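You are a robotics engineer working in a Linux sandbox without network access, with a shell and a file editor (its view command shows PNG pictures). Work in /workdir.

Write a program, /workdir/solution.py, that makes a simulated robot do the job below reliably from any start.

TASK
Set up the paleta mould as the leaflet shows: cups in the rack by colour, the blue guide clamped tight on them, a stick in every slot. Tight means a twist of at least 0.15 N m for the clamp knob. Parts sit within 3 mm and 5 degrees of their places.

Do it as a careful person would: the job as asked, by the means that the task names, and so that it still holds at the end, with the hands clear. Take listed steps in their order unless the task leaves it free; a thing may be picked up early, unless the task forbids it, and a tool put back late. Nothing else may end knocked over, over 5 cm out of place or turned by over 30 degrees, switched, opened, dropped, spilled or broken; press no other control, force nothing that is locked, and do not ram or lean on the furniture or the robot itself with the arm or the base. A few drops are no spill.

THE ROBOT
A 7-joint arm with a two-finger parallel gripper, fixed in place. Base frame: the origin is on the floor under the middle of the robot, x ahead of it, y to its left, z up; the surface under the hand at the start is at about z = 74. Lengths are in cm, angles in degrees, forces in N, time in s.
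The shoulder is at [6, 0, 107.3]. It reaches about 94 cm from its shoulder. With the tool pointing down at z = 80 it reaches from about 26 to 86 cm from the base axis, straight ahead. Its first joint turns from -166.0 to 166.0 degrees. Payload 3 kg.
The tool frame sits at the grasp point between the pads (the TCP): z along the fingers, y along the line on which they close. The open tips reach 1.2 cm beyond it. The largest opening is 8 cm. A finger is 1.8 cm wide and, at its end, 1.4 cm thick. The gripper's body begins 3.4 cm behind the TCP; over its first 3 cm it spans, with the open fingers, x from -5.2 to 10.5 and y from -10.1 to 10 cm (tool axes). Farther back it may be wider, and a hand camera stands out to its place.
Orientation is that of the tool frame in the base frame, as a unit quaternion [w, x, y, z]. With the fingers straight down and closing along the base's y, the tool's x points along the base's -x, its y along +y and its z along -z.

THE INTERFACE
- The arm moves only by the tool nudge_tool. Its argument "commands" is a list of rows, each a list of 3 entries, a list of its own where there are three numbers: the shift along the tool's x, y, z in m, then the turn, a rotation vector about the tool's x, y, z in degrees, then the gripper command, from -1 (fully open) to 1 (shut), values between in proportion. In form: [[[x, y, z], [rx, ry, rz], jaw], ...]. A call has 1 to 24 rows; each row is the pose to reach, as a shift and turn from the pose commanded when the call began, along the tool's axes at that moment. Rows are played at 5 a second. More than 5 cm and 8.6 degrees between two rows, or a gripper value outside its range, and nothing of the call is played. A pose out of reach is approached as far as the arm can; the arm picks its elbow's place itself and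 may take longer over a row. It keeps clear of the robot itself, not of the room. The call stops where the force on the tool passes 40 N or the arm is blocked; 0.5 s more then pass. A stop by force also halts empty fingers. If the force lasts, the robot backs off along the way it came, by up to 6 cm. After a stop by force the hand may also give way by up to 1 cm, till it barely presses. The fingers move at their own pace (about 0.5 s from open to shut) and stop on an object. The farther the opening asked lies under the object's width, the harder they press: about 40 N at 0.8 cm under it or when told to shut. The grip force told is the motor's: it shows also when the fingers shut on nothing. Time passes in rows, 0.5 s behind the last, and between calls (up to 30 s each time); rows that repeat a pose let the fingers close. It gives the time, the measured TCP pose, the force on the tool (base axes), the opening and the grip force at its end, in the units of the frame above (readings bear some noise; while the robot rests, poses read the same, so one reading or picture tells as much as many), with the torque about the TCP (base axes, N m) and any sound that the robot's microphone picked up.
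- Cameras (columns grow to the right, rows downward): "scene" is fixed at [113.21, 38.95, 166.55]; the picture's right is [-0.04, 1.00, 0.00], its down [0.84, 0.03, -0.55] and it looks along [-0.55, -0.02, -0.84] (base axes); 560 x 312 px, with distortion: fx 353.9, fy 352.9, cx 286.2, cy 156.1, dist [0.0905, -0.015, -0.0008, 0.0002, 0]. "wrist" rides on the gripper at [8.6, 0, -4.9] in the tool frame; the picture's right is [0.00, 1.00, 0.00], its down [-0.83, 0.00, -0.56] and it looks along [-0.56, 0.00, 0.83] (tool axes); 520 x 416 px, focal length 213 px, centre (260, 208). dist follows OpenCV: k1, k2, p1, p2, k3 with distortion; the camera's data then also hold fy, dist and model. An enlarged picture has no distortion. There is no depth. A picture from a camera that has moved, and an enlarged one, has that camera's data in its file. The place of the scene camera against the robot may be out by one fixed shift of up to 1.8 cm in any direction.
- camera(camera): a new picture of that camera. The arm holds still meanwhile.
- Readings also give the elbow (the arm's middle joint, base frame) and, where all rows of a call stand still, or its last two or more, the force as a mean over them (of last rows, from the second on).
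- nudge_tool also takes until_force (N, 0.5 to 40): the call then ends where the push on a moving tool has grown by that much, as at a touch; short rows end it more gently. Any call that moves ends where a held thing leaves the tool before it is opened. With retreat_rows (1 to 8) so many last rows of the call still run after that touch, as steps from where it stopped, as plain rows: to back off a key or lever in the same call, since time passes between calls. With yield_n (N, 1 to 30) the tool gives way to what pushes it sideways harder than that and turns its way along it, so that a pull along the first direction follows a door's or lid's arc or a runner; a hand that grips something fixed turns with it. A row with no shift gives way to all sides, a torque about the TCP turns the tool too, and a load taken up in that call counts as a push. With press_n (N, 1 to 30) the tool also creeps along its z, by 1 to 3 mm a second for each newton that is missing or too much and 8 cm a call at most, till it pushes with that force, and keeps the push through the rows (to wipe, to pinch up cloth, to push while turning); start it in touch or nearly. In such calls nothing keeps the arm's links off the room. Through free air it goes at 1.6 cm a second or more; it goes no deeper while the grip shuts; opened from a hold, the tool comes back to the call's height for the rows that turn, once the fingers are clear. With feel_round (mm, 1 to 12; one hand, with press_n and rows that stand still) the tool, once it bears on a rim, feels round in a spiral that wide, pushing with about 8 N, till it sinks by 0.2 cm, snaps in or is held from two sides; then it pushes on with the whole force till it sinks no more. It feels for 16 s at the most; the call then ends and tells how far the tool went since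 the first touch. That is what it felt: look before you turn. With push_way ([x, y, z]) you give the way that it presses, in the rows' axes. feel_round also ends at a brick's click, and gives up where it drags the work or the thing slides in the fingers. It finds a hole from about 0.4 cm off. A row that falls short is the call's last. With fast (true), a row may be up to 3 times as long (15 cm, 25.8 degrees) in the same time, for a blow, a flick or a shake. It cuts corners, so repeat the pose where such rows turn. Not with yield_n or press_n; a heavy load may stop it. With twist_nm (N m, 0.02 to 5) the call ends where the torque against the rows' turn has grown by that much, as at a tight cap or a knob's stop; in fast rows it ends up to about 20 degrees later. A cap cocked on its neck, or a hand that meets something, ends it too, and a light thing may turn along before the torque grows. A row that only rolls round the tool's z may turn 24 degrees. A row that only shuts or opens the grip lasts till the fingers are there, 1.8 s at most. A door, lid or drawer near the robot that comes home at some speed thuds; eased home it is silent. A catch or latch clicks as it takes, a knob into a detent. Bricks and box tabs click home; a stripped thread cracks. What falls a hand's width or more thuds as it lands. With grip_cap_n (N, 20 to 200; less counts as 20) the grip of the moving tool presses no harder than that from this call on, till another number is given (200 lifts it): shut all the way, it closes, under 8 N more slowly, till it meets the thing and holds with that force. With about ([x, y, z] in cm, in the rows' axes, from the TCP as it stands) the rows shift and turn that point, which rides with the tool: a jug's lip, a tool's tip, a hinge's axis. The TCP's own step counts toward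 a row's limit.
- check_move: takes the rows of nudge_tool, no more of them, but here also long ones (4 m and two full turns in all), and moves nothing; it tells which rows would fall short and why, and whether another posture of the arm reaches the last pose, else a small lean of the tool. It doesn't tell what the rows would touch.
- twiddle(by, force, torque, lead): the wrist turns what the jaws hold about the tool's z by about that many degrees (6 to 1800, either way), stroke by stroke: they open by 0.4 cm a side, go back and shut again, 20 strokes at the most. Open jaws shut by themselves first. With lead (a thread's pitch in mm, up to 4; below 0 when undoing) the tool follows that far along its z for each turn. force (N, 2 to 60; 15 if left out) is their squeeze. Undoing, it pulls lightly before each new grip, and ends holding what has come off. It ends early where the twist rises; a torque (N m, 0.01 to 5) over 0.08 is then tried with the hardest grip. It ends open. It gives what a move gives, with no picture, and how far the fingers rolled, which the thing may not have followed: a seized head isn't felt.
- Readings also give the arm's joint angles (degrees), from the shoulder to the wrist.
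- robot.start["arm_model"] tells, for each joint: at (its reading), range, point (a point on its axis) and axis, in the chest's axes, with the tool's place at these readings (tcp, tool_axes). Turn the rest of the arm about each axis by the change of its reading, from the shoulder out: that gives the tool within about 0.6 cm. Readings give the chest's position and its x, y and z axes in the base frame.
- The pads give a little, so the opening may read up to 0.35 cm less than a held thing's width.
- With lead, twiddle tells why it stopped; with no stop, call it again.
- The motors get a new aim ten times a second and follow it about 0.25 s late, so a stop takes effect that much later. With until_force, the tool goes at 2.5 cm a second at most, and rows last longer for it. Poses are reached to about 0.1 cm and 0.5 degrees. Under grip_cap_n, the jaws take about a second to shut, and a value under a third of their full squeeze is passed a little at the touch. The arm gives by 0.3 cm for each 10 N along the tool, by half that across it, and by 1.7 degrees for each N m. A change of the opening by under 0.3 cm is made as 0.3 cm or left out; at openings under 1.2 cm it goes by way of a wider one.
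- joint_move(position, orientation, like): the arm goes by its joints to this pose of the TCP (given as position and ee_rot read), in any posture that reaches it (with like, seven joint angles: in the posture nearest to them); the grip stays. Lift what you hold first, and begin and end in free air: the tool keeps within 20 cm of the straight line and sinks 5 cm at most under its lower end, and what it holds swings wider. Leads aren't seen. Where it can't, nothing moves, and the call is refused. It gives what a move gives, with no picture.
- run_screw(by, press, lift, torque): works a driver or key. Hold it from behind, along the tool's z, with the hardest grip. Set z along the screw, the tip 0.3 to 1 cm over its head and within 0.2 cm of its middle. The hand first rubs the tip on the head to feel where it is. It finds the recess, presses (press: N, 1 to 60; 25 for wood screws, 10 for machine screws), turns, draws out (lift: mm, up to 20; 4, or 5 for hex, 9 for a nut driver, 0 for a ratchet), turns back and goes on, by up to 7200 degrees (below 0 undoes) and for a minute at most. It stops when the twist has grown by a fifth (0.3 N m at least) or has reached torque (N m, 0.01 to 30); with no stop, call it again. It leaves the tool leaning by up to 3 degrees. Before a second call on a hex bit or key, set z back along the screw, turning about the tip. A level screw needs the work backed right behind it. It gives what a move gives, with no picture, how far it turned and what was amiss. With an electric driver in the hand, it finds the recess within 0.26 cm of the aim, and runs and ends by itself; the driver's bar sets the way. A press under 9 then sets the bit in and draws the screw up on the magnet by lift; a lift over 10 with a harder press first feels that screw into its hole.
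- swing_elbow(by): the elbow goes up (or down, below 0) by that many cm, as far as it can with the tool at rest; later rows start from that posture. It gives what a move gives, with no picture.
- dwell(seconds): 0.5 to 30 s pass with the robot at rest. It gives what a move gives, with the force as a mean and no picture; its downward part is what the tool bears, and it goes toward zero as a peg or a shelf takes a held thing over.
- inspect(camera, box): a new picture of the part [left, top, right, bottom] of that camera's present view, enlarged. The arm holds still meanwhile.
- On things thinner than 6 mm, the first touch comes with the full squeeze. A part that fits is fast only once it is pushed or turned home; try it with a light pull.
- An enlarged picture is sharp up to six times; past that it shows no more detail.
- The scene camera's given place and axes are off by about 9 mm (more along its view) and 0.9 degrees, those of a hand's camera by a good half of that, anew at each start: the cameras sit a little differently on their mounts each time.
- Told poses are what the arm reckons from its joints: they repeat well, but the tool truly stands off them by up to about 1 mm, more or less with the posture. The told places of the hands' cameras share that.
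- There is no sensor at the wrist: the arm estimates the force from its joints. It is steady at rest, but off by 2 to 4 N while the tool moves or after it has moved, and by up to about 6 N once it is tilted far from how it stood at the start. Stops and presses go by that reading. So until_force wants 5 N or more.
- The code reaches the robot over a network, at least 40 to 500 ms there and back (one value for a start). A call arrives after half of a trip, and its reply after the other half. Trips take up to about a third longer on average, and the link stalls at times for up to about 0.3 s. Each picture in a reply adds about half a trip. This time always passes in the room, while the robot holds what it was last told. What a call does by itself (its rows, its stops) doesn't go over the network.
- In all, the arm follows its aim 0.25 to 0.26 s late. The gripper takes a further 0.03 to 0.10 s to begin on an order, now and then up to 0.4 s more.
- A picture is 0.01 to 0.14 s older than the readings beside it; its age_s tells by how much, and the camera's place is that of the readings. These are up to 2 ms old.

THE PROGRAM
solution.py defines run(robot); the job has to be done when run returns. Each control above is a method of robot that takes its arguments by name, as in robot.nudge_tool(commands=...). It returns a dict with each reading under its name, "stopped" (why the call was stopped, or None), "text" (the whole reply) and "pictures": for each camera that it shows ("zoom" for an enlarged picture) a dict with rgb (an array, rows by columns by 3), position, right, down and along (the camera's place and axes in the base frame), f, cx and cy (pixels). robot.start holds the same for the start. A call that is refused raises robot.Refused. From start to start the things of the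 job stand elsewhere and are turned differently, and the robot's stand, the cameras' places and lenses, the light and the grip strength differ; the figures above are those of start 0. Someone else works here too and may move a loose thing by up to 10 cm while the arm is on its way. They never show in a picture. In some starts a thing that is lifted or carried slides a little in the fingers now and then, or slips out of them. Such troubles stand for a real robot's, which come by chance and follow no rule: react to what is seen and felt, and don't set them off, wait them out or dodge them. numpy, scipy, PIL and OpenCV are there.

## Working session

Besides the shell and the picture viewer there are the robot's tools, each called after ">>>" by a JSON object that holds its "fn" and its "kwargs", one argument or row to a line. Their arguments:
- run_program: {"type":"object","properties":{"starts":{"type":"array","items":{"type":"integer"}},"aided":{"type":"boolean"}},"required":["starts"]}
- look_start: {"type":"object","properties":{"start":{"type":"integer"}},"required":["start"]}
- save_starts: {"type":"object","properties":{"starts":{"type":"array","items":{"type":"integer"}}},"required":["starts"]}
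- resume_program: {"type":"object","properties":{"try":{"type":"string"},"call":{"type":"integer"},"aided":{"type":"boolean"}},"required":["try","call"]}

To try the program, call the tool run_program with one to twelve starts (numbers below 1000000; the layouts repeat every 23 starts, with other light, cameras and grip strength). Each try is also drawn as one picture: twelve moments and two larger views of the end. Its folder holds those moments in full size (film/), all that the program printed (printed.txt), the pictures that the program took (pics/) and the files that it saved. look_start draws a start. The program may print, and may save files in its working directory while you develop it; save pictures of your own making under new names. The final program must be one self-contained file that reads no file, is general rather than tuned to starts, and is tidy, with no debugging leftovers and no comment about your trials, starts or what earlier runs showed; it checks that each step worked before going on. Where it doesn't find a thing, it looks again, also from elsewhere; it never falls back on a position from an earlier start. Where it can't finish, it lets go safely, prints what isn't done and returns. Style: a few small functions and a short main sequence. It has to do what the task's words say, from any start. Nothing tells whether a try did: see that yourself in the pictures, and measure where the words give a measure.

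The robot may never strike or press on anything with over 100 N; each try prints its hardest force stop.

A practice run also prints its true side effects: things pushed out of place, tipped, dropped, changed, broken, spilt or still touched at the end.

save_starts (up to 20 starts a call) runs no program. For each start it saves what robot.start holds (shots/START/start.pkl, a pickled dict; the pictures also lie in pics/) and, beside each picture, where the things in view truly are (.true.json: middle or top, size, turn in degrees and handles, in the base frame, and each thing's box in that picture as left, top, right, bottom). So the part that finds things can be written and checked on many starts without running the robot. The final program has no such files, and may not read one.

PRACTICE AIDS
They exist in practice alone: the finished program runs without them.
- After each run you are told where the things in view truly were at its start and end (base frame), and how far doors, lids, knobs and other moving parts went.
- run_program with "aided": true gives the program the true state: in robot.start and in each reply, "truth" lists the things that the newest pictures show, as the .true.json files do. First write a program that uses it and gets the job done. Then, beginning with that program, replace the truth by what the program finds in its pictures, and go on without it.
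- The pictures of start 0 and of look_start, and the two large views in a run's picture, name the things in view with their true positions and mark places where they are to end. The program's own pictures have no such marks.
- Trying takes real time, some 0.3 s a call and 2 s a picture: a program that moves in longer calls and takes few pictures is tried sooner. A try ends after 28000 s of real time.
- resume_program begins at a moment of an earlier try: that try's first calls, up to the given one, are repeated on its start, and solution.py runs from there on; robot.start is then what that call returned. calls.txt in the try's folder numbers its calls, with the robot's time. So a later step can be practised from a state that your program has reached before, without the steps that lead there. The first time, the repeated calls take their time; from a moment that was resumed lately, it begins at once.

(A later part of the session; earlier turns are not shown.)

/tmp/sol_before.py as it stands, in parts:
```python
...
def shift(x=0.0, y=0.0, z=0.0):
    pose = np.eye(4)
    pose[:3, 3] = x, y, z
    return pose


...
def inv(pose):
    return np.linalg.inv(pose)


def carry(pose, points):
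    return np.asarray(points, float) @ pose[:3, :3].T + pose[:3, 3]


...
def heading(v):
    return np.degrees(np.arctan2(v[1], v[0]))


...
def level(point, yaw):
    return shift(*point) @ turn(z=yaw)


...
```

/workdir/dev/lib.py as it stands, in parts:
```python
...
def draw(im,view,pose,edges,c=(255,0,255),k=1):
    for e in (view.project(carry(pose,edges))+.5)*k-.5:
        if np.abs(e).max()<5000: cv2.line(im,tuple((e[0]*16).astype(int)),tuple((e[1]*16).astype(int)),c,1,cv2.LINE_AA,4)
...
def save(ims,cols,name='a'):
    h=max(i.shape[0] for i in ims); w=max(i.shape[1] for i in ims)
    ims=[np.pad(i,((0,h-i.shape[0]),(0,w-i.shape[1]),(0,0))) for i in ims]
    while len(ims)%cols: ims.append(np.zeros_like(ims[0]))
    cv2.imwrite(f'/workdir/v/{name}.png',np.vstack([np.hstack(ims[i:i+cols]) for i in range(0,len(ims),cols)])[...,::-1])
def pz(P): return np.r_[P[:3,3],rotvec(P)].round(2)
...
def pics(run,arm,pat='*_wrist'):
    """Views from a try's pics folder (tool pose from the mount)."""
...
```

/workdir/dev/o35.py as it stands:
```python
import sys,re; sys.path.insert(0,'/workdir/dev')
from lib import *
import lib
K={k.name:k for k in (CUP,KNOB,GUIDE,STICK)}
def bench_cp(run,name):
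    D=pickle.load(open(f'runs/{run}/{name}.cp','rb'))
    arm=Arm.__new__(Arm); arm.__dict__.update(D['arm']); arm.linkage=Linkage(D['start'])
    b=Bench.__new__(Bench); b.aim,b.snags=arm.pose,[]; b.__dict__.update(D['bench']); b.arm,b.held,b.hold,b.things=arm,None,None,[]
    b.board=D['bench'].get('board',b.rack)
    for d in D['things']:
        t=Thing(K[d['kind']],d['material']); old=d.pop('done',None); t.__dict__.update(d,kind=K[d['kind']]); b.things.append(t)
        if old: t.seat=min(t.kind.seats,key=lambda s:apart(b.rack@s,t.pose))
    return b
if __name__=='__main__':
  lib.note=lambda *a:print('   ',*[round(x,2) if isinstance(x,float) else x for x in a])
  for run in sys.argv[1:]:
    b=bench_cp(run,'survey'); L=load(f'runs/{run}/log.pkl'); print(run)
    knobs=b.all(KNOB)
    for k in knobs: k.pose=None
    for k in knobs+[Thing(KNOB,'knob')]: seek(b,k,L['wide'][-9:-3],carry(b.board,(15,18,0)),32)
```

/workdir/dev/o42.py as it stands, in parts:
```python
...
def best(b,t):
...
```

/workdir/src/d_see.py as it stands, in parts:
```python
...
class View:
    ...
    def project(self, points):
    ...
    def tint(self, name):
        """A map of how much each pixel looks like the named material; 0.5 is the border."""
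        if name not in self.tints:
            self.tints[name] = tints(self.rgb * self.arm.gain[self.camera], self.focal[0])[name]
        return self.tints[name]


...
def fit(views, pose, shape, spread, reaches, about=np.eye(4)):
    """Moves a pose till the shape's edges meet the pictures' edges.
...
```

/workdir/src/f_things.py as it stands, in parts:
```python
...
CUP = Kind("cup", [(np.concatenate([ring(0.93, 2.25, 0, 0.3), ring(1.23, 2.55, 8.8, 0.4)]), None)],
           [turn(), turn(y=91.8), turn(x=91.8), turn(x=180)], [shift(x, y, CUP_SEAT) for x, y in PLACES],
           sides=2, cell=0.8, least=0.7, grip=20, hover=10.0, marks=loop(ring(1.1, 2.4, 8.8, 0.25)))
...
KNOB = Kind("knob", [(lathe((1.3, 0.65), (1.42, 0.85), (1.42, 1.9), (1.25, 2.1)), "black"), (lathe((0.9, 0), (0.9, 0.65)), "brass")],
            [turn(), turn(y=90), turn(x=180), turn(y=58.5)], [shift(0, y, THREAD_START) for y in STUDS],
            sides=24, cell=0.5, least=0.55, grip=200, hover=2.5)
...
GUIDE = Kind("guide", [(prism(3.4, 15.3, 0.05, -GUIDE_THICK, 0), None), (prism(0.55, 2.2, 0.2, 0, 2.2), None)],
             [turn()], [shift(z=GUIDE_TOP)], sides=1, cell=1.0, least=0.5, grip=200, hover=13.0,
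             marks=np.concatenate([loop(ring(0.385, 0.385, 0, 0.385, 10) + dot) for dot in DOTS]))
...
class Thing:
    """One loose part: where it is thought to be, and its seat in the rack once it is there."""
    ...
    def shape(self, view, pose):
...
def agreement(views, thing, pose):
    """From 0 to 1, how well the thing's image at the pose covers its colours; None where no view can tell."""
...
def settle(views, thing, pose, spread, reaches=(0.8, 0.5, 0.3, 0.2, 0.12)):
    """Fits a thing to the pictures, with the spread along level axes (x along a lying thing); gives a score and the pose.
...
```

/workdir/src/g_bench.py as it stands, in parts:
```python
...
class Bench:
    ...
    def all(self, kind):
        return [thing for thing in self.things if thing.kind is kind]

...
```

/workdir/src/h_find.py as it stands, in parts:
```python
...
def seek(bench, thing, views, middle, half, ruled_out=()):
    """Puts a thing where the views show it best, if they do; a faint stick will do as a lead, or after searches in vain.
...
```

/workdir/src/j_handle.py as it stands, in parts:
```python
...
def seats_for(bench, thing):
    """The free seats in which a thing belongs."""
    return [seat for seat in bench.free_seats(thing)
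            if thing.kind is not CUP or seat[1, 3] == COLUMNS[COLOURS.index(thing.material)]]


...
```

View /workdir/v/a.png

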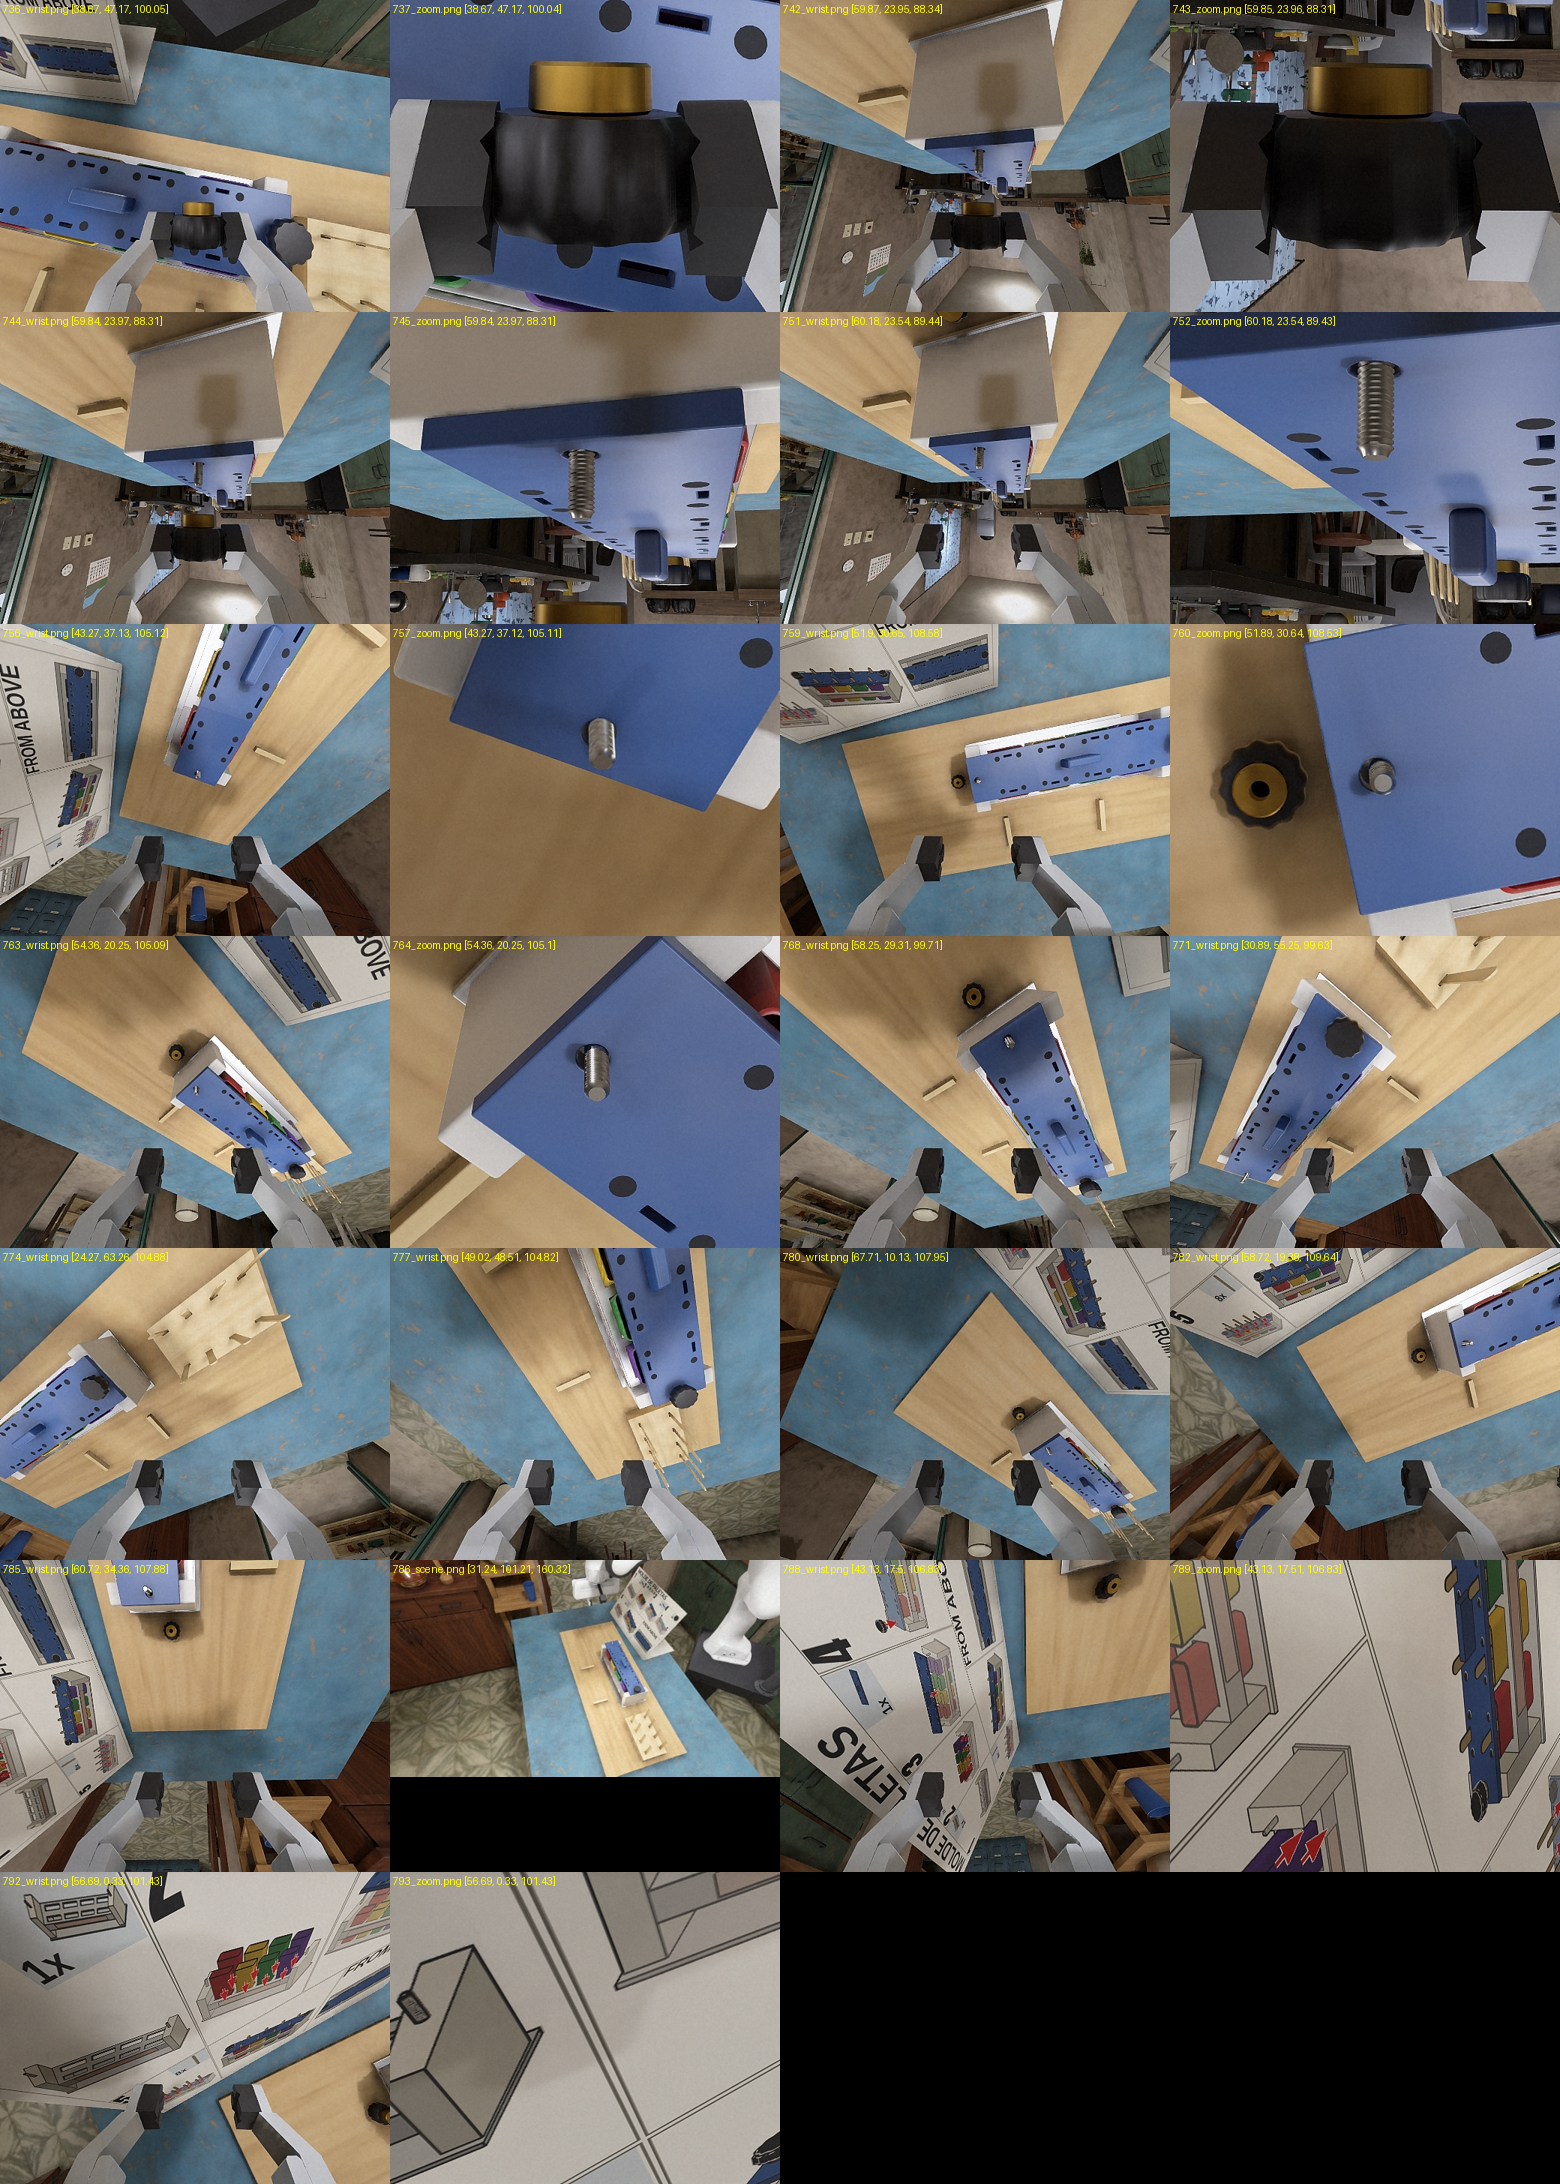

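```bash
cd /workdir && cat > dev/o36.py <<'E'
import sys,time; sys.path.insert(0,'/workdir/dev')
from lib import *
import lib
from o35 import bench_cp
lib.note=lambda *a:print('   ',*[round(x,2) if isinstance(x,float) else x for x in a])
b=bench_cp('071_start1035','survey')
V={int(v.name.split('_')[0]):v for v in pics('070_start1035',b.arm,'[789]??_*')}
for t in b.all(CUP): t.seat=[s for s in seats_for(b,t)][0]; t.pose=b.rack@t.seat
g=b.all(GUIDE)[0]; g.seat=GUIDE.seats[0]; g.pose=b.rack@g.seat
k0,k1=b.all(KNOB); k0.seat=KNOB.seats[1]; k0.pose=b.rack@shift(z=-0.65)@k0.seat
mid=carry(b.rack@KNOB.seats[0],KNOB.middle)
for ids,m,h in (((756,759,763),mid,20),((768,771,774,777,780,782,785,786),carry(b.board,(8,0,0)),62),((821,824,827,831,833,836,838,841,842),carry(b.board,(8,0,0)),62)):
    t=time.time(); print(ids,seek(b,k1,[V[i] for i in ids],m,h),round(time.time()-t,1))
if len(sys.argv)>1:
    P=b.rack@shift(*map(float,sys.argv[1:3]))@KNOB.rests[2]
    for i in (756,759,763,768,771,774,777,780,782,785,786): print(i,agreement([V[i]],k1,P),settle([V[i]],k1,P,(1,1,.05,0,0,20))[0])
E
python3 dev/o36.py; sed -n 1,140p src/d_see.py
```

```text
    seek knob 20 0.54 [-13.13 -27.44   0.21  -0.42  90.     0.42]
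(756, 759, 763) False 1.6
    seek knob 62 0.7 [ 22.6   59.47  -0.66  31.51   7.46 -47.41]
(768, 771, 774, 777, 780, 782, 785, 786) True 7.3
    seek knob 62 0.69 [-24.32 -39.08   0.21   8.    89.74  -8.  ]
(821, 824, 827, 831, 833, 836, 838, 841, 842) True 8.6


# ---------------------------------------------------------------- pictures

def camera_pose(picture):
    pose = shift(*picture["position"])
    pose[:3, :3] = Rotation.from_matrix(np.transpose([picture[k] for k in ("right", "down", "along")])).as_matrix()
    return pose


class View:
    """One picture with its camera."""

    def __init__(self, arm, camera, picture):
        self.arm, self.camera, self.rgb = arm, camera, picture["rgb"]
        self.told, self.tool, self.width = camera_pose(picture), arm.pose, arm.width
        self.focal = np.array([picture["f"], picture.get("fy", picture["f"])])
        self.centre = np.array([picture["cx"], picture["cy"]]) - 0.5
        self.dist = picture.get("dist")
        self.tints = {}

    @property
    def pose(self):
        return self.told @ self.arm.skew[self.camera]

    def project(self, points):
        local = carry(inv(self.pose), points)
        flat = np.clip(local[..., :2] / np.maximum(local[..., 2:], 1e-3), -9, 9)
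        if self.dist is not None:
            k1, k2, p1, p2, k3 = self.dist
            x, y = flat[..., 0], flat[..., 1]
            r = np.minimum(x * x + y * y, 1.5)
            flat = flat * (1 + r * (k1 + r * (k2 + r * k3)))[..., None] + np.stack(
                [2 * p1 * x * y + p2 * (r + 2 * x * x), p1 * (r + 2 * y * y) + 2 * p2 * x * y], -1)
        return flat * self.focal + self.centre

    def scale(self, points):
        """Pixels to the cm at the points."""
        return self.focal[0] / np.linalg.norm(points - self.pose[:3, 3], axis=-1)

    def sees(self, points):
        """Which points lie in the picture and are not hidden by the hand that carries the camera."""
        pixels = self.project(points)
        seen = ((pixels > 2) & (pixels < np.array(self.rgb.shape[1::-1]) - 3)).all(-1)
        if self.camera == "wrist":
            eye, local = carry(inv(self.tool), self.pose[:3, 3]), carry(inv(self.tool), points)
            for x in (1.0, 0.0, -1.0):
                share = (x - eye[0]) / np.minimum(local[..., 0] - eye[0], -1e-3)
                hit = eye + share[..., None] * (local - eye)
                aside = np.abs(hit[..., 1]) - self.width / 2
                finger = (aside > -0.1) & (aside < 1.6 + 0.5 * np.maximum(-hit[..., 2], 0)) & (hit[..., 2] < 1.35)
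                seen &= ~((share < 1) & (finger | (hit[..., 2] < -2.6)))
        return seen

    def sample(self, image, points):
        return pick(image, self.project(points))

    def tint(self, name):
        """A map of how much each pixel looks like the named material; 0.5 is the border."""
        if name not in self.tints:
            self.tints[name] = tints(self.rgb * self.arm.gain[self.camera], self.focal[0])[name]
        return self.tints[name]


def pick(image, pixels):
    """The image's values at pixels of any array shape."""
    flat = np.float32(pixels).reshape(-1, 2)
    padded = np.concatenate([flat, np.zeros((-len(flat) % 256, 2), np.float32)]).reshape(-1, 256, 2)
    values = cv2.remap(image, padded, None, cv2.INTER_LINEAR, borderMode=cv2.BORDER_REPLICATE)
    return values.reshape(-1, *image.shape[2:])[:len(flat)].reshape(*pixels.shape[:-1], *image.shape[2:])


def ramp(value, low, high):
    return np.clip((value - low) / (high - low), 0, 1)


def tints(rgb, focal):
    """For each material, a map of how much each pixel looks like it."""
    rgb = cv2.GaussianBlur(np.float32(rgb), (0, 0), 0.7)
    r, g, b = np.moveaxis(rgb, -1, 0)
    total = r + g + b + 10
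    u, v = (r - g) / total, (g - b) / total
    maps = {"red": ramp(u, 0.2, 0.34) * ramp(v, 0.19, 0.12),
            "yellow": ramp(v - 0.35 * u, 0.115, 0.19) * ramp(u, -0.02, 0.04),
            "green": ramp(np.minimum(-u, v), 0.02, 0.1),
            "purple": ramp(np.minimum(1.5 * u, -v), 0.02, 0.12),
            "brass": ramp(v + 0.5 * u, 0.2, 0.27) * ramp(u, 0.0, 0.05),
            "black": ramp(total, 330, 200) * ramp(u + v + 9 / total, -0.06, -0.015) * ramp(u + v, 0.2, 0.13),
            "blue": ramp(-v, 0.03, 0.1) * ramp(u, 0.05, 0.02) * ramp(u - v, 0.0, 0.035),
            "warm": (r - b) / (r + b + 6),
            "wood": ramp(u + v, 0.03, 0.1) * ramp(total, 50, 110),
            "white": ramp(np.abs(u + v - 0.03), 0.13, 0.09) * ramp(total, 200, 330),
            "any": np.sqrt(rgb / 255)}
    hollows = {name: binary_fill_holes(maps[name] > 0.5) & (maps[name] <= 0.5) for name in COLOURS}
    for name in COLOURS:
        maps[name][np.any(list(hollows.values()), 0)] = 0
        maps[name][hollows[name]] = 1
    maps["cup"] = np.max([maps[name] for name in COLOURS], 0)
    maps["cover"] = np.maximum(maps["cup"], maps["blue"])
    maps["black"] *= 1 - maps["cup"]
    maps["knob"] = np.maximum(maps["black"], maps["brass"])
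    maps["pale"] = np.log(g + 8) - 3 * u + 0.6 * maps["wood"]
    pale = cv2.GaussianBlur(maps["pale"], (0, 0), focal / 300)
    ridge = cv2.morphologyEx(pale, cv2.MORPH_TOPHAT, np.ones((int(focal / 24) * 2 + 1,) * 2, np.uint8))
    maps["stick"] = ramp(ridge, 0.05, 0.14) * maps["wood"] * (1 - maps["cup"])
    return maps


def balance(view, board):
    """Sets the camera's colour gains so that the board's wood has its usual colour."""
    points = carry(board, grid(np.arange(-10, 21.0), np.arange(-38, 39.0), [0.0]).reshape(-1, 3))
    colours = view.sample(np.float32(view.rgb), points[view.sees(points)])
    warm = (colours[:, 0] - colours[:, 2]) / (colours[:, 0] + colours[:, 2] + 6)
    colours = colours[(warm > np.percentile(warm, 45)) & (warm < np.percentile(warm, 85))]
    view.arm.gain[view.camera] = WOOD / np.median(colours[colours[:, 1] >= np.median(colours[:, 1])], 0)
    view.tints = {}


# ---------------------------------------------------------------- fitting edges

def along(edges, spacing):
    """Points spread along the edges, and the way each edge runs."""
    counts = np.round(np.linalg.norm(edges[:, 1] - edges[:, 0], axis=1) / spacing + 0.3).astype(int)
    which = np.repeat(np.arange(len(edges)), counts)
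    share = (np.arange(len(which)) - np.repeat(np.cumsum(counts) - counts, counts) + 0.5) / counts[which]
    ways = edges[which, 1] - edges[which, 0]
    return edges[which, 0] + ways * share[:, None], unit(ways)


def silhouette(view, pose, corners):
    """The edges that bound a convex body in the picture; the body lies to their left."""
    return loop(corners[cv2.convexHull(np.float32(view.project(carry(pose, corners))), clockwise=True, returnPoints=False)[:, 0]])


def snap(view, pose, edges, material, reach):
    """Searches across the edges, up to reach cm, for where the picture shows them."""
    points, ways = along(edges, max(0.2, np.linalg.norm(edges[:, 1] - edges[:, 0], axis=1).sum() / 300))
    seen = view.sees(carry(pose, points))
    points, ways = points[seen], ways[seen]
    if len(points) < 4:
```

```bash
cd /workdir && cat >> dev/o36.py <<'E'
    s,P=settle([V[i] for i in (759,763,768,780,782,785)],k1,P,(1,1,.05,0,0,20)); print(s,pz(inv(b.rack)@P))
    ims=[]
    for i in (759,763,768,780,782,785):
        v=V[i]; print(i,agreement([v],k1,P),fit([v],P,k1.shape,[.01]*6,[.12])[1])
        c=v.project(carry(P,KNOB.middle)).astype(int); sl=(slice(max(c[1]-25,0),c[1]+25),slice(c[0]-25,c[0]+25))
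        im=big(v,5)
        for e,_ in k1.shape(v,P): draw(im,v,P,e,k=5)
        ims.append(im[sl[0].start*5:sl[0].stop*5,sl[1].start*5:sl[1].stop*5])
        t=np.dstack([v.tint('black'),v.tint('brass'),0*v.tint('brass')])[sl]
        ims.append(cv2.resize(np.uint8(255*t),None,fx=5,fy=5))
    save(ims,4)
E
python3 dev/o36.py 0 -18.3 | tail -19; sed -n 140,213p src/d_see.py
```

```text
(821, 824, 827, 831, 833, 836, 838, 841, 842) True 9.0
756 0.0 0.0
759 0.18156800145132918 0.5044022220672325
763 0.22685452498204883 0.6541743016682515
768 0.2196657958955882 0.3590982935043128
771 0.1733496254335726 0.04781624368467141
774 0.0 0.0
777 None 0.0
780 0.2616579463057081 0.5882385971063805
782 0.24907338761710623 0.6469251781580272
785 0.2467843604734269 0.6179506858671833
786 0.22484519497828764 0.25690237986586656
0.6121683726805903 [  1.03 -18.31   2.08 179.99  -2.19  -0.  ]
759 0.48752304207859243 0.5326087
763 0.6526888113397097 0.8434418
768 0.6810989026649943 0.975
780 0.5920026656213618 0.6499729
782 0.6435790750185033 0.90217394
785 0.6160328748480605 1.0
    if len(points) < 4:
        return None
    pixels, scale = view.project(carry(pose, points)), view.scale(carry(pose, points))
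    run = unit(view.project(carry(pose, points + 0.02 * ways)) - pixels)
    normal = np.stack([-run[:, 1], run[:, 0]], 1)
    span = np.maximum(reach * scale, 2.5)
    offsets = span[:, None] * np.linspace(-1, 1, 25)
    spots = pixels[:, None] + offsets[..., None] * normal[:, None]
    gap = np.maximum(span / 10, 0.8)[:, None, None] * normal[:, None]

    def drop(image, gap):
        return np.mean([pick(image, spots + k * run[:, None] - gap) - pick(image, spots + k * run[:, None] + gap) for k in (-1.5, 0, 1.5)], 0)

    change = drop(view.tint("any"), gap)
    step = 3 * np.linalg.norm(change, axis=-1)
    if material == "dark":
        step = np.maximum(-2 * change.sum(-1), 0)
    elif material == "warm":
        step = np.maximum(drop(view.tint(material), gap), 0)
    elif material != "any":
        step *= np.clip(drop(view.tint(material), 2.5 * gap) + (0.1 if reach > 0.3 else 0.7), 0.05, 1)
    best = np.clip((step * (1 - 0.5 * np.linspace(-1, 1, 25) ** 2)).argmax(1), 1, 23)
    rows = np.arange(len(best))
    before, peak, after = step[rows, best - 1], step[rows, best], step[rows, best + 1]
    nudge = np.clip((after - before) / np.maximum(4 * peak - 2 * (before + after), 1e-4), -1, 1)
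    found = pixels + (offsets[rows, best] + nudge * span / 12)[:, None] * normal
    return points, found, normal, np.clip(peak / 0.25, 0, 1), 1 / np.maximum(scale * reach / 5, 0.6)


def fit(views, pose, shape, spread, reaches, about=np.eye(4)):
    """Moves a pose till the shape's edges meet the pictures' edges.

    shape(view, pose) lists (edges, material); spread holds the expected errors of the three shifts
    and turns, in the frame `about` of the thing, with 0 for those that stay. Gives the pose and the
    share of the edges that was found.
    """
    spread = np.array(spread, float)
    free, values, base, back = spread > 0, np.zeros(np.count_nonzero(spread)), pose @ about, inv(about)

    def posed(values):
        full = np.zeros(6)
        full[free] = values * spread[free]
        return base @ shift(*full[:3]) @ turn(*full[3:]) @ back

    def misses(values):
        moved = posed(values)
        return np.concatenate([((view.project(carry(moved, points)) - found) * normal).sum(1) * sharpness
                               for view, (points, found, normal, _, sharpness) in matches])

    share = 0.0
    for reach in reaches:
        matches = [(view, snap(view, pose, edges, material, reach)) for view in views for edges, material in shape(view, pose)]
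        matches = [(view, match) for view, match in matches if match]
        if not matches:
            return pose, 0.0
        strength = np.concatenate([match[3] for _, match in matches])
        miss = misses(values)
        slope = np.stack([misses(values + 1e-3 * row) - miss for row in np.eye(len(values))], 1) / 1e-3
        step = np.zeros(len(values))
        for softness in (4, 2, 1.5, 1, 1):
            weight = strength / (1 + ((miss + slope @ step) / softness) ** 2) ** 2
            step = -np.linalg.solve((slope.T * weight) @ slope + 4 * np.eye(len(values)), (slope.T * weight) @ miss + 4 * values)
        values = values + step
        pose, share = posed(values), np.mean(strength * (np.abs(miss + slope @ step) < 1.5))
    return pose, share


def best_fit(views, guesses, *how):
    """The best of the fits that start from each of the guesses."""
    return max((fit(views, guess, *how) for guess in guesses), key=lambda found: found[1])


def fixed(edges, material="any"):
    return lambda view, pose: [(edges, material)]
```

View /workdir/v/a.png

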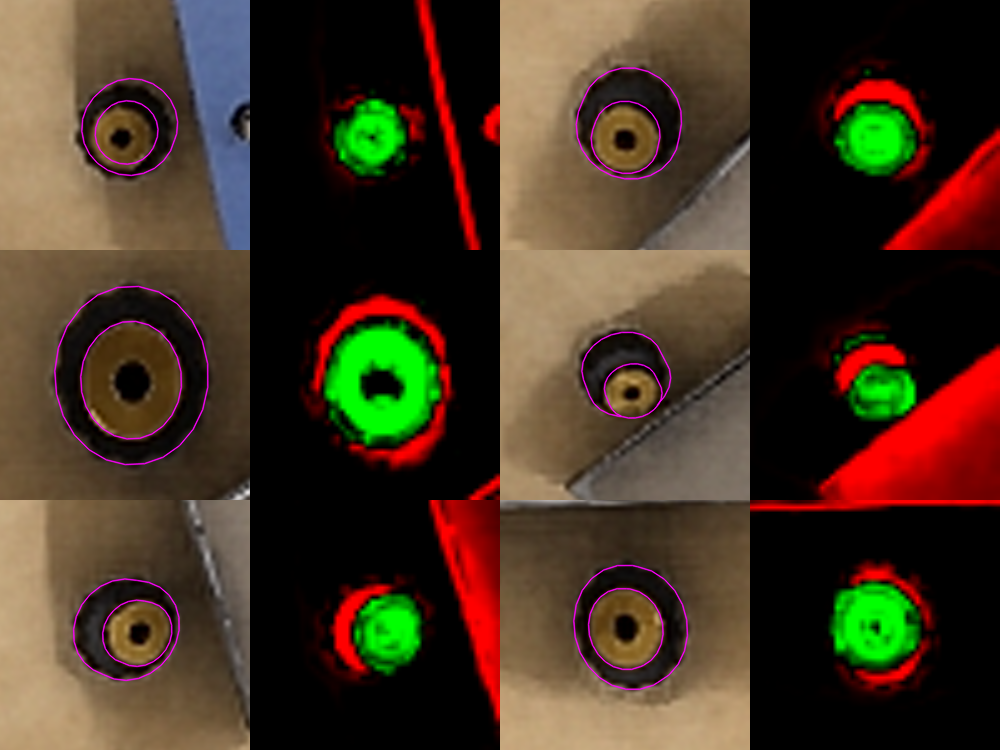

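```bash
cd /workdir && cp -r src src_bak7 && head -20 src/a_geom.py && cat dev/ed.py && sed -n 60,127p src/f_u_sticks.py && ls runs/*/survey.cp | wc -l && ls runs/*/log.pkl | tr '\n' ' '
```

```text
"""Sets up the paleta mould: cups by colour, guide, two clamp knobs, eight sticks.

Lengths are in cm and angles in degrees; poses are 4x4 matrices in the base frame.
"""
import contextlib
import copy
import itertools
from collections import namedtuple

import cv2
import numpy as np
from scipy.ndimage import binary_fill_holes
from scipy.optimize import least_squares
from scipy.spatial import ConvexHull
from scipy.spatial.transform import Rotation

X, Y, Z = np.eye(3)


class Trouble(Exception):
def sub(f,a,b):
    f='/workdir/src/'+f+'.py'; s=open(f).read(); assert a in s,(f,a); open(f,'w').write(s.replace(a,b,1))
def between(f,a,z,b):
    f='/workdir/src/'+f+'.py'; s=open(f).read(); i=s.index(a); j=s.index(z,i+1) if z else len(s); open(f,'w').write(s[:i]+b+s[j:])
        points = eye + rays[:, None] * (planes @ (other - eye) / (rays @ planes.T + 1e-9))[..., None]
        ways = np.cross(normals[:, None], planes)
        near = (np.abs(points - (*middle[:2], BOARD_HEIGHT + 6)) < (half, half, 8)).all(-1) & (np.linalg.norm(ways, axis=-1) > 0.3)
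        ends = stick_ends(points[near], ways[near])
        yield from ends[ends[..., 2].min(1) > BOARD_HEIGHT - 2.5]


def line_scores(strips, walls, ends):
    """How well the views show a stick between each pair of ends, and none beyond them."""
    points = ends[:, :1] + np.r_[-0.22, -0.12, np.linspace(0.04, 0.96, 10), 1.12, 1.22][:, None] * (ends[:, 1:] - ends[:, :1])
    seen = [in_sight(one.view, walls, points) for one in strips]
    shown = sum(one.at(points) * mask for one, mask in zip(strips, seen)) / np.maximum(sum(seen), 2.5)
    return shown[:, 2:-2].mean(1) - 0.3 * shown[:, [0, 1, -2, -1]].mean(1)


def may_rest(boxes, others, ends, slack):
    """Whether a stick between each pair of ends would be none of the others, pass through no box, and bear on some with both halves."""
    points = np.linspace(ends[:, 0], ends[:, 1], 9)
    gaps = distance_to(boxes, points)
    borne = np.maximum(gaps[:5].min(0), gaps[4:].min(0)) < 0.6 + slack
    return borne & (gaps.min(0) > -slack) & ((distance_to(others, points) < 0.5).sum(0) < 4)


def outlined(view, walls, pose, groups, slack):
    """For the faintest of these groups of a stick's edges, the share that the view shows in one line; NaN where all are hidden."""
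    shares = []
    for points, found, normal, _, _ in filter(None, [snap(view, pose, edges, "any", 0.26) for edges in groups]):
        points = carry(pose, points)
        if in_sight(view, walls, points).mean() > 0.7:
            miss = ((found - view.project(points)) * normal).sum(1) / view.scale(points)
            shares.append(np.mean(np.abs(miss - np.clip(np.median(miss), -0.12, 0.12)) < slack))
    return min(shares, default=np.nan)


def fit_stick(views, walls, start, end):
    """Fits a stick near these ends; gives its pose and how well its edges, long sides and tips show. A level one is flat or on edge."""
    axis, shape, shares = level(start, heading(end - start)) @ turn(y=angle(end - start, Z)), Thing(STICK, "any").shape, []
    steep = abs(axis[2, 2]) > 0.55
    slid = [fit(views, axis @ turn(z=roll), shape, (0, 0, 1, 0, 0, 0), (1.0, 0.6, 0.4))[0] for roll in range(0, 180, 30 if steep else 90)]
    pose, share = best_fit(views, slid, shape, (0.2, 0.2, 0.4, 1.5, 1.5, 10 * steep), (0.25, 0.2, 0.15, 0.12, 0.1), shift(*STICK.middle))
    for view in views:
        edges = silhouette(view, pose, STICK.corners)
        part = np.round(edges[..., 2].sum(1) / STICK_LENGTH)
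        shares.append((outlined(view, walls, pose, edges[part == 1][:, None], 0.04),
                       outlined(view, walls, pose, (edges[part == 0], edges[part == 2]), 0.08)))
    return pose, [share, *np.nansum(shares, 0) / np.maximum(np.isfinite(shares).sum(0), 2)]


def search_stick(views, boxes, walls, others, middle, half):
    """Scores and poses for the ways a stick could lie or lean within half of the middle."""
    views, fits, random = [view for view in views if view.camera == "wrist"], [], np.random.default_rng(0)
    strips, boxes = [Strips(view, middle) for view in views], [one for one in boxes if distance_to([one], middle) < 1.5 * half + 6]
    lines = np.array([stick_ends(middle[None], X[None])[0], *crossings(strips, middle, half)])
    scores = np.concatenate([line_scores(strips, walls, lines[first:first + 8000]) for first in range(0, len(lines), 8000)])
    lines = lines[np.argsort(-scores)[:6000]]
    lines = lines[may_rest(boxes, others, lines, 0.8)]
    while len(lines) and len(fits) < 12:
        first = best = lines[0]
        for spread in (0.8, 0.6, 0.45, 0.3, 0.2):
            tries = best + spread * (random.normal(0, 0.5, (200, 2, 3)) + random.normal(0, 2, (200, 1, 1)) * unit(best[1] - best[0]))
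            tries = np.concatenate([[best], stick_ends(tries.mean(1), tries[:, 1] - tries[:, 0])])
            scores = line_scores(strips, walls, tries) - 0.3 * ~may_rest(boxes, others, tries, 0.1)
            best = tries[scores.argmax()]
        for start, end in (first, best):
            lines = lines[np.linalg.norm(np.cross(lines - start, unit(end - start)), axis=-1).max(1) > 1.2]
        pose, shares = fit_stick(views, walls, *best)
        fits.append((np.mean([scores.max(), *shares]), pose))
    return [(score, pose) for score, pose in fits if may_rest(boxes, others, carry(pose, [[0 * Z, STICK_LENGTH * Z]]), 0.25)[0]]
60
runs/005_start0/log.pkl runs/006_start0/log.pkl runs/007_start1/log.pkl runs/009_start2/log.pkl runs/009_start7/log.pkl runs/009_start8/log.pkl runs/009_start9/log.pkl runs/010_start1/log.pkl runs/011_start1/log.pkl runs/012_start1/log.pkl runs/012_start2/log.pkl runs/013_start1/log.pkl runs/014_start1/log.pkl runs/015_start1/log.pkl runs/016_start1/log.pkl runs/017_start1/log.pkl runs/018_start1/log.pkl runs/019_start1/log.pkl runs/020_start1/log.pkl runs/021_start10/log.pkl runs/021_start2/log.pkl runs/021_start6/log.pkl runs/022_start6/log.pkl runs/023_start6/log.pkl runs/024_start1/log.pkl runs/025_start1/log.pkl runs/026_start1/log.pkl runs/027_start1/log.pkl runs/028_start12/log.pkl runs/028_start14/log.pkl runs/028_start20/log.pkl runs/029_start0/log.pkl runs/029_start13/log.pkl runs/029_start18/log.pkl runs/029_start21/log.pkl runs/029_start8/log.pkl runs/029_start9/log.pkl runs/030_start1/log.pkl runs/032_start2/log.pkl runs/032_start21/log.pkl runs/032_start8/log.pkl runs/033_start2/log.pkl runs/033_start21/log.pkl runs/033_start8/log.pkl runs/034_start0/log.pkl runs/034_start21/log.pkl runs/034_start8/log.pkl runs/035_start21/log.pkl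 runs/036_start21/log.pkl runs/037_start18/log.pkl runs/038_start21/log.pkl runs/039_start21/log.pkl runs/040_start1/log.pkl runs/040_start12/log.pkl runs/040_start13/log.pkl runs/040_start2/log.pkl runs/040_start20/log.pkl runs/040_start8/log.pkl runs/041_start1/log.pkl runs/041_start20/log.pkl runs/041_start3/log.pkl runs/041_start4/log.pkl runs/041_start5/log.pkl runs/041_start7/log.pkl runs/042_start52/log.pkl runs/042_start56/log.pkl runs/042_start57/log.pkl runs/042_start61/log.pkl runs/042_start62/log.pkl runs/042_start63/log.pkl runs/042_start65/log.pkl runs/042_start68/log.pkl runs/043_start56/log.pkl runs/043_start61/log.pkl runs/043_start63/log.pkl runs/044_start56/log.pkl runs/044_start79/log.pkl runs/044_start84/log.pkl runs/044_start86/log.pkl runs/045_start14/log.pkl runs/045_start15/log.pkl runs/045_start29/log.pkl runs/045_start84/log.pkl runs/046_start84/log.pkl runs/047_start15/log.pkl runs/047_start84/log.pkl runs/048_start61/log.pkl runs/049_start84/log.pkl runs/050_start84/log.pkl runs/052_start106/log.pkl runs/052_start15/log.pkl runs/052_start176/log.pkl runs/052_start268/log.pkl runs/052_start313/log.pkl runs/056_start14/log.pkl runs/056_start29/log.pkl runs/059_start56/log.pkl runs/060_start1006/log.pkl runs/060_start1009/log.pkl runs/060_start1010/log.pkl runs/060_start56/log.pkl runs/061_start1009/log.pkl runs/063_start2/log.pkl runs/064_start2/log.pkl runs/065_start1/log.pkl runs/065_start3/log.pkl runs/067_start1021/log.pkl runs/068_start1021/log.pkl runs/071_start1035/log.pkl 
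```

```bash
cd /workdir && cat > dev/o37.py <<'E'
import sys,time; sys.path.insert(0,'/workdir/dev')
from lib import *
import lib
from o35 import bench_cp
b=bench_cp('071_start1035','survey')
V={int(v.name.split('_')[0]):v for v in pics('070_start1035',b.arm,'7??_*')}
R,s=fit([V[i] for i in (756,759,763,768,771,774,777)],b.rack,covered_rack_shape,(.3,.3,0,0,0,.5),(.6,.4,.25,.15,.1))
print('rack vs survey',pz(inv(b.rack)@R),s)
k=Thing(KNOB,'knob')
for i in (737,743):
    v=V[i]; v.width=2.8; best=[]
    for h in KNOB.holds:
        if h.final:
            g=v.tool@inv(h.pose); pads=level(v.tool[:3,3],heading(v.tool[:3,1])-90)
            p,sh=fit([v],g,k.shape,(.5,.03,.5,1,6,1),(.7,.35,.22,.15,.1),inv(g)@pads)
            best.append((sh,agreement([v],k,p),pz(h.pose),p))
    best.sort(key=lambda x:-x[0]-.4*(x[1] or 0))
    for x in best[:3]: print(i,round(x[0],2),x[1],x[2],'in rack',pz(inv(R)@x[3]))
for i in (742,744,751): print(i,'tool in rack',pz(inv(R)@V[i].tool))
v=V[744]; v.width=V[745].width=2.8
print('sight',[pz(x) if np.ndim(x) else x for x in (lambda p,s:(inv(R)@p,s))(*fit([v],R,covered_rack_shape,(.3,.3,0,0,0,.5),(.6,.4,.25,.15,.1)))])
print('close',[pz(x) if np.ndim(x) else x for x in (lambda p,s:(inv(R)@p,s))(*fit([V[745]],R,covered_rack_shape,(.15,.15,0,0,0,.3),(.3,.2,.12,.08)))])
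E
python3 dev/o37.py; grep -n "def covered_rack_shape" -A14 src/e_survey.py; sed -n 1,140p src/i_plan.py
```

```text
rack vs survey [-0.07 -0.18  0.    0.    0.    0.35] 0.6812307
737 0.84 0.9133225877176417 [ -0.16   0.     1.59   0.   140.     0.  ] in rack [-1.28  7.31 14.88 -8.01 87.63  8.39]
737 0.83 0.9127834536338533 [ -0.39   0.     1.86   0.   140.     0.  ] in rack [-1.28  7.31 14.88 -7.99 87.65  8.42]
737 0.83 0.9165160765685362 [ -0.19   0.     1.57   0.   132.     0.  ] in rack [-1.28  7.31 14.89 -8.02 87.93  8.36]
743 0.71 0.7850923928790041 [ -0.39   0.     1.86   0.   140.     0.  ] in rack [ -0.16 -14.5   13.16   1.88  -2.77  74.68]
743 0.71 0.7850364714094258 [ -0.16   0.     1.59   0.   140.     0.  ] in rack [ -0.16 -14.5   13.16   1.82  -2.8   74.65]
743 0.7 0.7890693586337535 [ -0.19   0.     1.57   0.   132.     0.  ] in rack [ -0.16 -14.5   13.15   1.69  -2.38  74.54]
742 tool in rack [ -0.24 -14.84  15.07 -87.64 114.33  31.45]
744 tool in rack [ -0.25 -14.8   15.04 -87.66 114.32  31.5 ]
751 tool in rack [ -0.34 -15.36  16.27 -87.47 113.69  31.64]
sight [array([-0.06, -0.16,  0.  ,  0.  ,  0.  , -0.1 ]), np.float32(0.59206593)]
close [array([-0.05, -0.2 ,  0.  ,  0.  ,  0.  , -0.11]), np.float32(0.7614945)]
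145:def covered_rack_shape(view, pose):
146-    """The dots of the guide on the rack."""
147-    return [(GUIDE.marks + GUIDE_TOP * Z, "dark")]
148-
149-
150-def find_rack(views, near):
151-    """The pose of the open rack within 15 cm of near, and the share of its edges that was found."""
152-    top, _ = spot(views, "white", near @ shift(z=WINDOW_TOP), (10.4, 30.6), 32, np.arange(-60, 60, 1.5))
153-    guesses = [top @ shift(x, y, -WINDOW_TOP) for x in (-0.3, 0.3) for y in np.arange(-8, 8.1, 0.8)]
154-    return best_fit(views, guesses, rack_shape, (1, 1, 0, 0, 0, 2), (0.8, 0.5, 0.3, 0.15, 0.1))
155-
156-
157-def find_covered_rack(views, near):
158-    """The same for the rack with the guide on it."""
159-    top, _ = spot(views, "blue", near @ shift(z=GUIDE_TOP), (6.8, 30.5), 32, np.arange(-60, 60, 1.0))


# ---------------------------------------------------------------- choosing holds

Step = namedtuple("Step", "cost hold tool stop seat swing", defaults=(None, None, 0.0))
REGRIP_COST = 2.5
GYRATION = 3.9
PUSHER_TILTS = (0, 0), (0, 15), (0, 30), (15, 0), (-15, 0), (25, 0), (-25, 0)


def strain(bench, thing, tools, width, swing=0.0):
    """What it costs to hold a thing with the tool at each pose; infinite where the arm can't, or would touch.

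    For a stick the fingertips may graze the ground, and close at a slope.
    """
    costs, boxes = np.full(len(tools), np.inf), bench.obstacles(thing)
    graze, slope = (0.35, 0.35) if thing.kind is STICK else (0.0, 0.15)
    tools = shift(z=graze) @ tools
    live = np.flatnonzero((tools[:, 2, 2] < -0.4) & (np.abs(tools[:, 2, 1]) < slope) & bench.arm.linkage.spans(tools))
    if not len(live):
        return costs
    boxes = [one for one in boxes if distance_to([one], tools[live, :3, 3]).min() < 45]
    near = [one for one in boxes if distance_to([one], tools[live, :3, 3]).min() < 20]
    gap = clearance(near, tools[live], hand_balls(width + 2 * MARGIN))
    live, gap = live[gap > 0.12], gap[gap > 0.12]
    if len(live):
        joints, reached = bench.arm.linkage.solve(tools[live], swing)
        room = bench.arm.linkage.clearance(boxes, joints)
        cost = (2 * np.exp(-gap / 0.3) + 2 * np.exp(-room / 1.5) + 2 * (1 + tools[live, 2, 2]) + 0.5 * ramp(joints[:, 3], 55, 31)
                + ramp(np.abs(joints[:, 6] + 45), 100, 150) + ramp(np.abs(tools[live, 2, 1]), 0.1, 0.3)
                + 2 * ramp(joints[:, 5], 15, 0) + 0.5 * bench.snagged(tools[live]))
        costs[live] = np.where(reached & (room > 1.2), cost, np.inf)
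    return costs


def with_headroom(bench, costs, tools, heights):
    """The costs of tool poses, infinite where the arm can't also hold the tool that much higher."""
    live, raised = np.isfinite(costs), np.array(tools)
    raised[..., 2, 3] += heights
    if live.any():
        live[live] = bench.arm.linkage.solve(raised[live], care=0.6)[1]
    return np.where(live, costs, np.inf)


def hold_costs(bench, thing, poses, holds):
    """For each pose of a thing and each hold, the least cost and the tool's pose, over the thing's like sides."""
    tools = np.asarray(poses)[:, None, None] @ np.array(thing.kind.likes) @ np.array([hold.pose for hold in holds])[:, None]
    costs, widths = np.empty(tools.shape[:3]), np.array([hold.width for hold in holds])
    for width in set(widths):
        some = tools[:, widths == width]
        costs[:, widths == width] = strain(bench, thing, some.reshape(-1, 4, 4), width).reshape(some.shape[:3])
    best = costs.argmin(2)[..., None, None, None]
    return costs.min(2) + [hold.cost for hold in holds], np.take_along_axis(tools, best, 2)[:, :, 0]


def free_spot(bench, thing):
    """The middle of the emptiest level patch within easy reach, short of where the elbow meets the robot's pole."""
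    boxes = bench.obstacles(thing)
    points = carry(bench.board, grid(np.arange(-20, 30, 2.0), np.arange(-50, 50, 2.0), [0.0]).reshape(-1, 3))
    heights = ground(boxes, points[:, None] + ring(6, 6, 0, 6, 8))
    points[:, 2] = heights[:, 0]
    offsets = (points - bench.arm.linkage.shoulder).T
    reach = np.hypot(*offsets[:2])
    merit = np.minimum(distance_to(boxes[2:], points + 5 * Z), 18) - 0.5 * np.maximum(np.abs(reach - 62) - 6, 0)
    merit -= 0.02 * np.linalg.norm(points - thing.middle, axis=1) + np.maximum(heading(offsets) - POLE_BEARING + 8, 0)
    return points[np.where((np.ptp(heights, axis=1) < 0.1) & (heights[:, 0] > 0), merit, -99).argmax()]


def stops_for(bench, thing, high=True):
    """Poses in which a thing may be set down for a new hold; a knob has room to be turned over on the guide."""
    spots = [free_spot(bench, thing)]
    if thing.kind is KNOB and high and covered(bench):
        spots += [carry(bench.rack, (0, y, GUIDE_TOP)) for y in (-7.0, 7.0)]
    return [level(spot, bench.bearing(spot) + yaw) @ rest for spot in spots for rest in thing.kind.rests[:2 + (thing.kind is CUP)]
            for yaw in np.arange(0, 360 / thing.kind.sides if rest[2, 2] > 0.5 else 360, 45)]


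def plan(bench, thing, seats, direct=False):
    """The cheapest first step toward one of the seats, or None where no hold reaches the thing."""
    holds, stops = thing.kind.holds, [bench.rack @ seat for seat in seats]
    (here,), (tools,) = hold_costs(bench, thing, [thing.pose], holds)
    at_release = [hold._replace(pose=shift(z=hold.drop) @ hold.pose, cost=hold.cost if hold.final else np.inf) for hold in holds]
    onward = there = with_headroom(bench, *hold_costs(bench, thing, stops, at_release), [thing.kind.hover - hold.drop for hold in holds])
    if not direct and (here + there).min() > REGRIP_COST and np.isfinite(here).any():
        stops += stops_for(bench, thing)
        costs = hold_costs(bench, thing, stops[len(seats):], holds)[0]
        for _ in range(4):
            onward = np.vstack([there, costs + (costs + onward.min(0)).min(1)[:, None] + REGRIP_COST])
    stop, hold = np.unravel_index((here + onward).argmin(), onward.shape)
    cost = here[hold] + onward[stop, hold]
    return Step(cost, holds[hold], tools[hold], stops[stop], seats[stop] if stop < len(seats) else None) if np.isfinite(cost) else None


def pinches(thing, yaw):
    """The nearest points at which fingers that close across that yaw meet two sides of a thing: each with width and slant."""
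    frame = level(thing.middle, yaw)
    for corners, _ in thing.kind.bodies:
        corners = carry(inv(frame) @ thing.pose, corners)
        faces = ConvexHull(corners).equations
        sides = faces[faces[:, 1] > 0], faces[faces[:, 1] <= 0] * (1, -1, 1, 1)
        for z in corners[:, 2].max() - np.array([0.2, 0.5, 0.9, 1.4]):
            found = []
            for x in np.arange(corners[:, 0].min() + 0.2, 0.6, 0.3):
                depths = [-(side @ (x, 0, z, 1)) / np.maximum(side[:, 1], 1e-6) for side in sides]
                slant = max(angle(side[depth.argmin(), :3], Y) for side, depth in zip(sides, depths))
                left, right = depths[0].min(), depths[1].min()
                if slant < 27 and 1.2 < left + right < 8 - 2 * MARGIN:
                    found.append((carry(frame, (x, (left - right) / 2, z)), left + right, slant))
            yield from found[:3]


def plan_fetch(bench, thing):
    """A pinch with the very fingertips and the arm stretched out, for a thing that no proper hold reaches; or None."""
    tools, doubts, widths, steps = [], [], [], []
    for yaw in bench.bearing(thing.middle) + np.array([0, 7, -7, 15, -15, 25, -25, 37, -37, 50, -50, 70, -70]):
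        stances = [(downward((0, 0, 0), yaw + 180, -lean) @ shift(-x, 0, -z), doubt) for lean in (0, 10, 18, 22, 26, 29, 32, 36, 40, 45)
                   for x, z, doubt in ((0, 0.2, 0), (0.2, 0.6, 0.4), (-0.4, 0.9, 1), (0.1, 0.9, 1), (0.6, 0.9, 1.5))]
        for (point, width, slant), (stance, doubt) in itertools.product(pinches(thing, yaw), stances):
            tools.append(shift(*point) @ stance)
            doubts.append(doubt + slant / 15 + 0.3 * np.linalg.norm(point - thing.middle))
            widths.append(min(round(2 * width + 0.3 + 1.8 * np.tan(np.radians(slant))) / 2, 8 - 2 * MARGIN))
    tools, doubts, widths = np.array(tools), np.array(doubts), np.array(widths)
    for swings in ((0,), (-30, 30), (-60, 60)):
        for swing, width in itertools.product(swings, set(widths)):
            some = tools[widths == width]
            costs = strain(bench, thing, some, width, swing) + doubts[widths == width]
            tool = some[costs.argmin()]
            steps += [Step(costs.min(), Hold(inv(thing.pose) @ tool, width, 0), tool, swing=swing)] * int(np.isfinite(costs.min()))
        if steps:
            return min(steps, key=lambda step: step.cost)
    return None


def at_its_turn(bench, thing):
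    """The bench as it will stand when a cup or a knob is needed."""
    later, guide = copy.copy(bench), copy.copy(bench.all(GUIDE)[0])
    later.things = [other for other in bench.things if other is thing or other.kind in (KNOB, STICK)] + [guide]
    if thing.kind is KNOB:
        guide.seat, guide.pose = GUIDE.seats[0], bench.rack @ GUIDE.seats[0]
    return later
```

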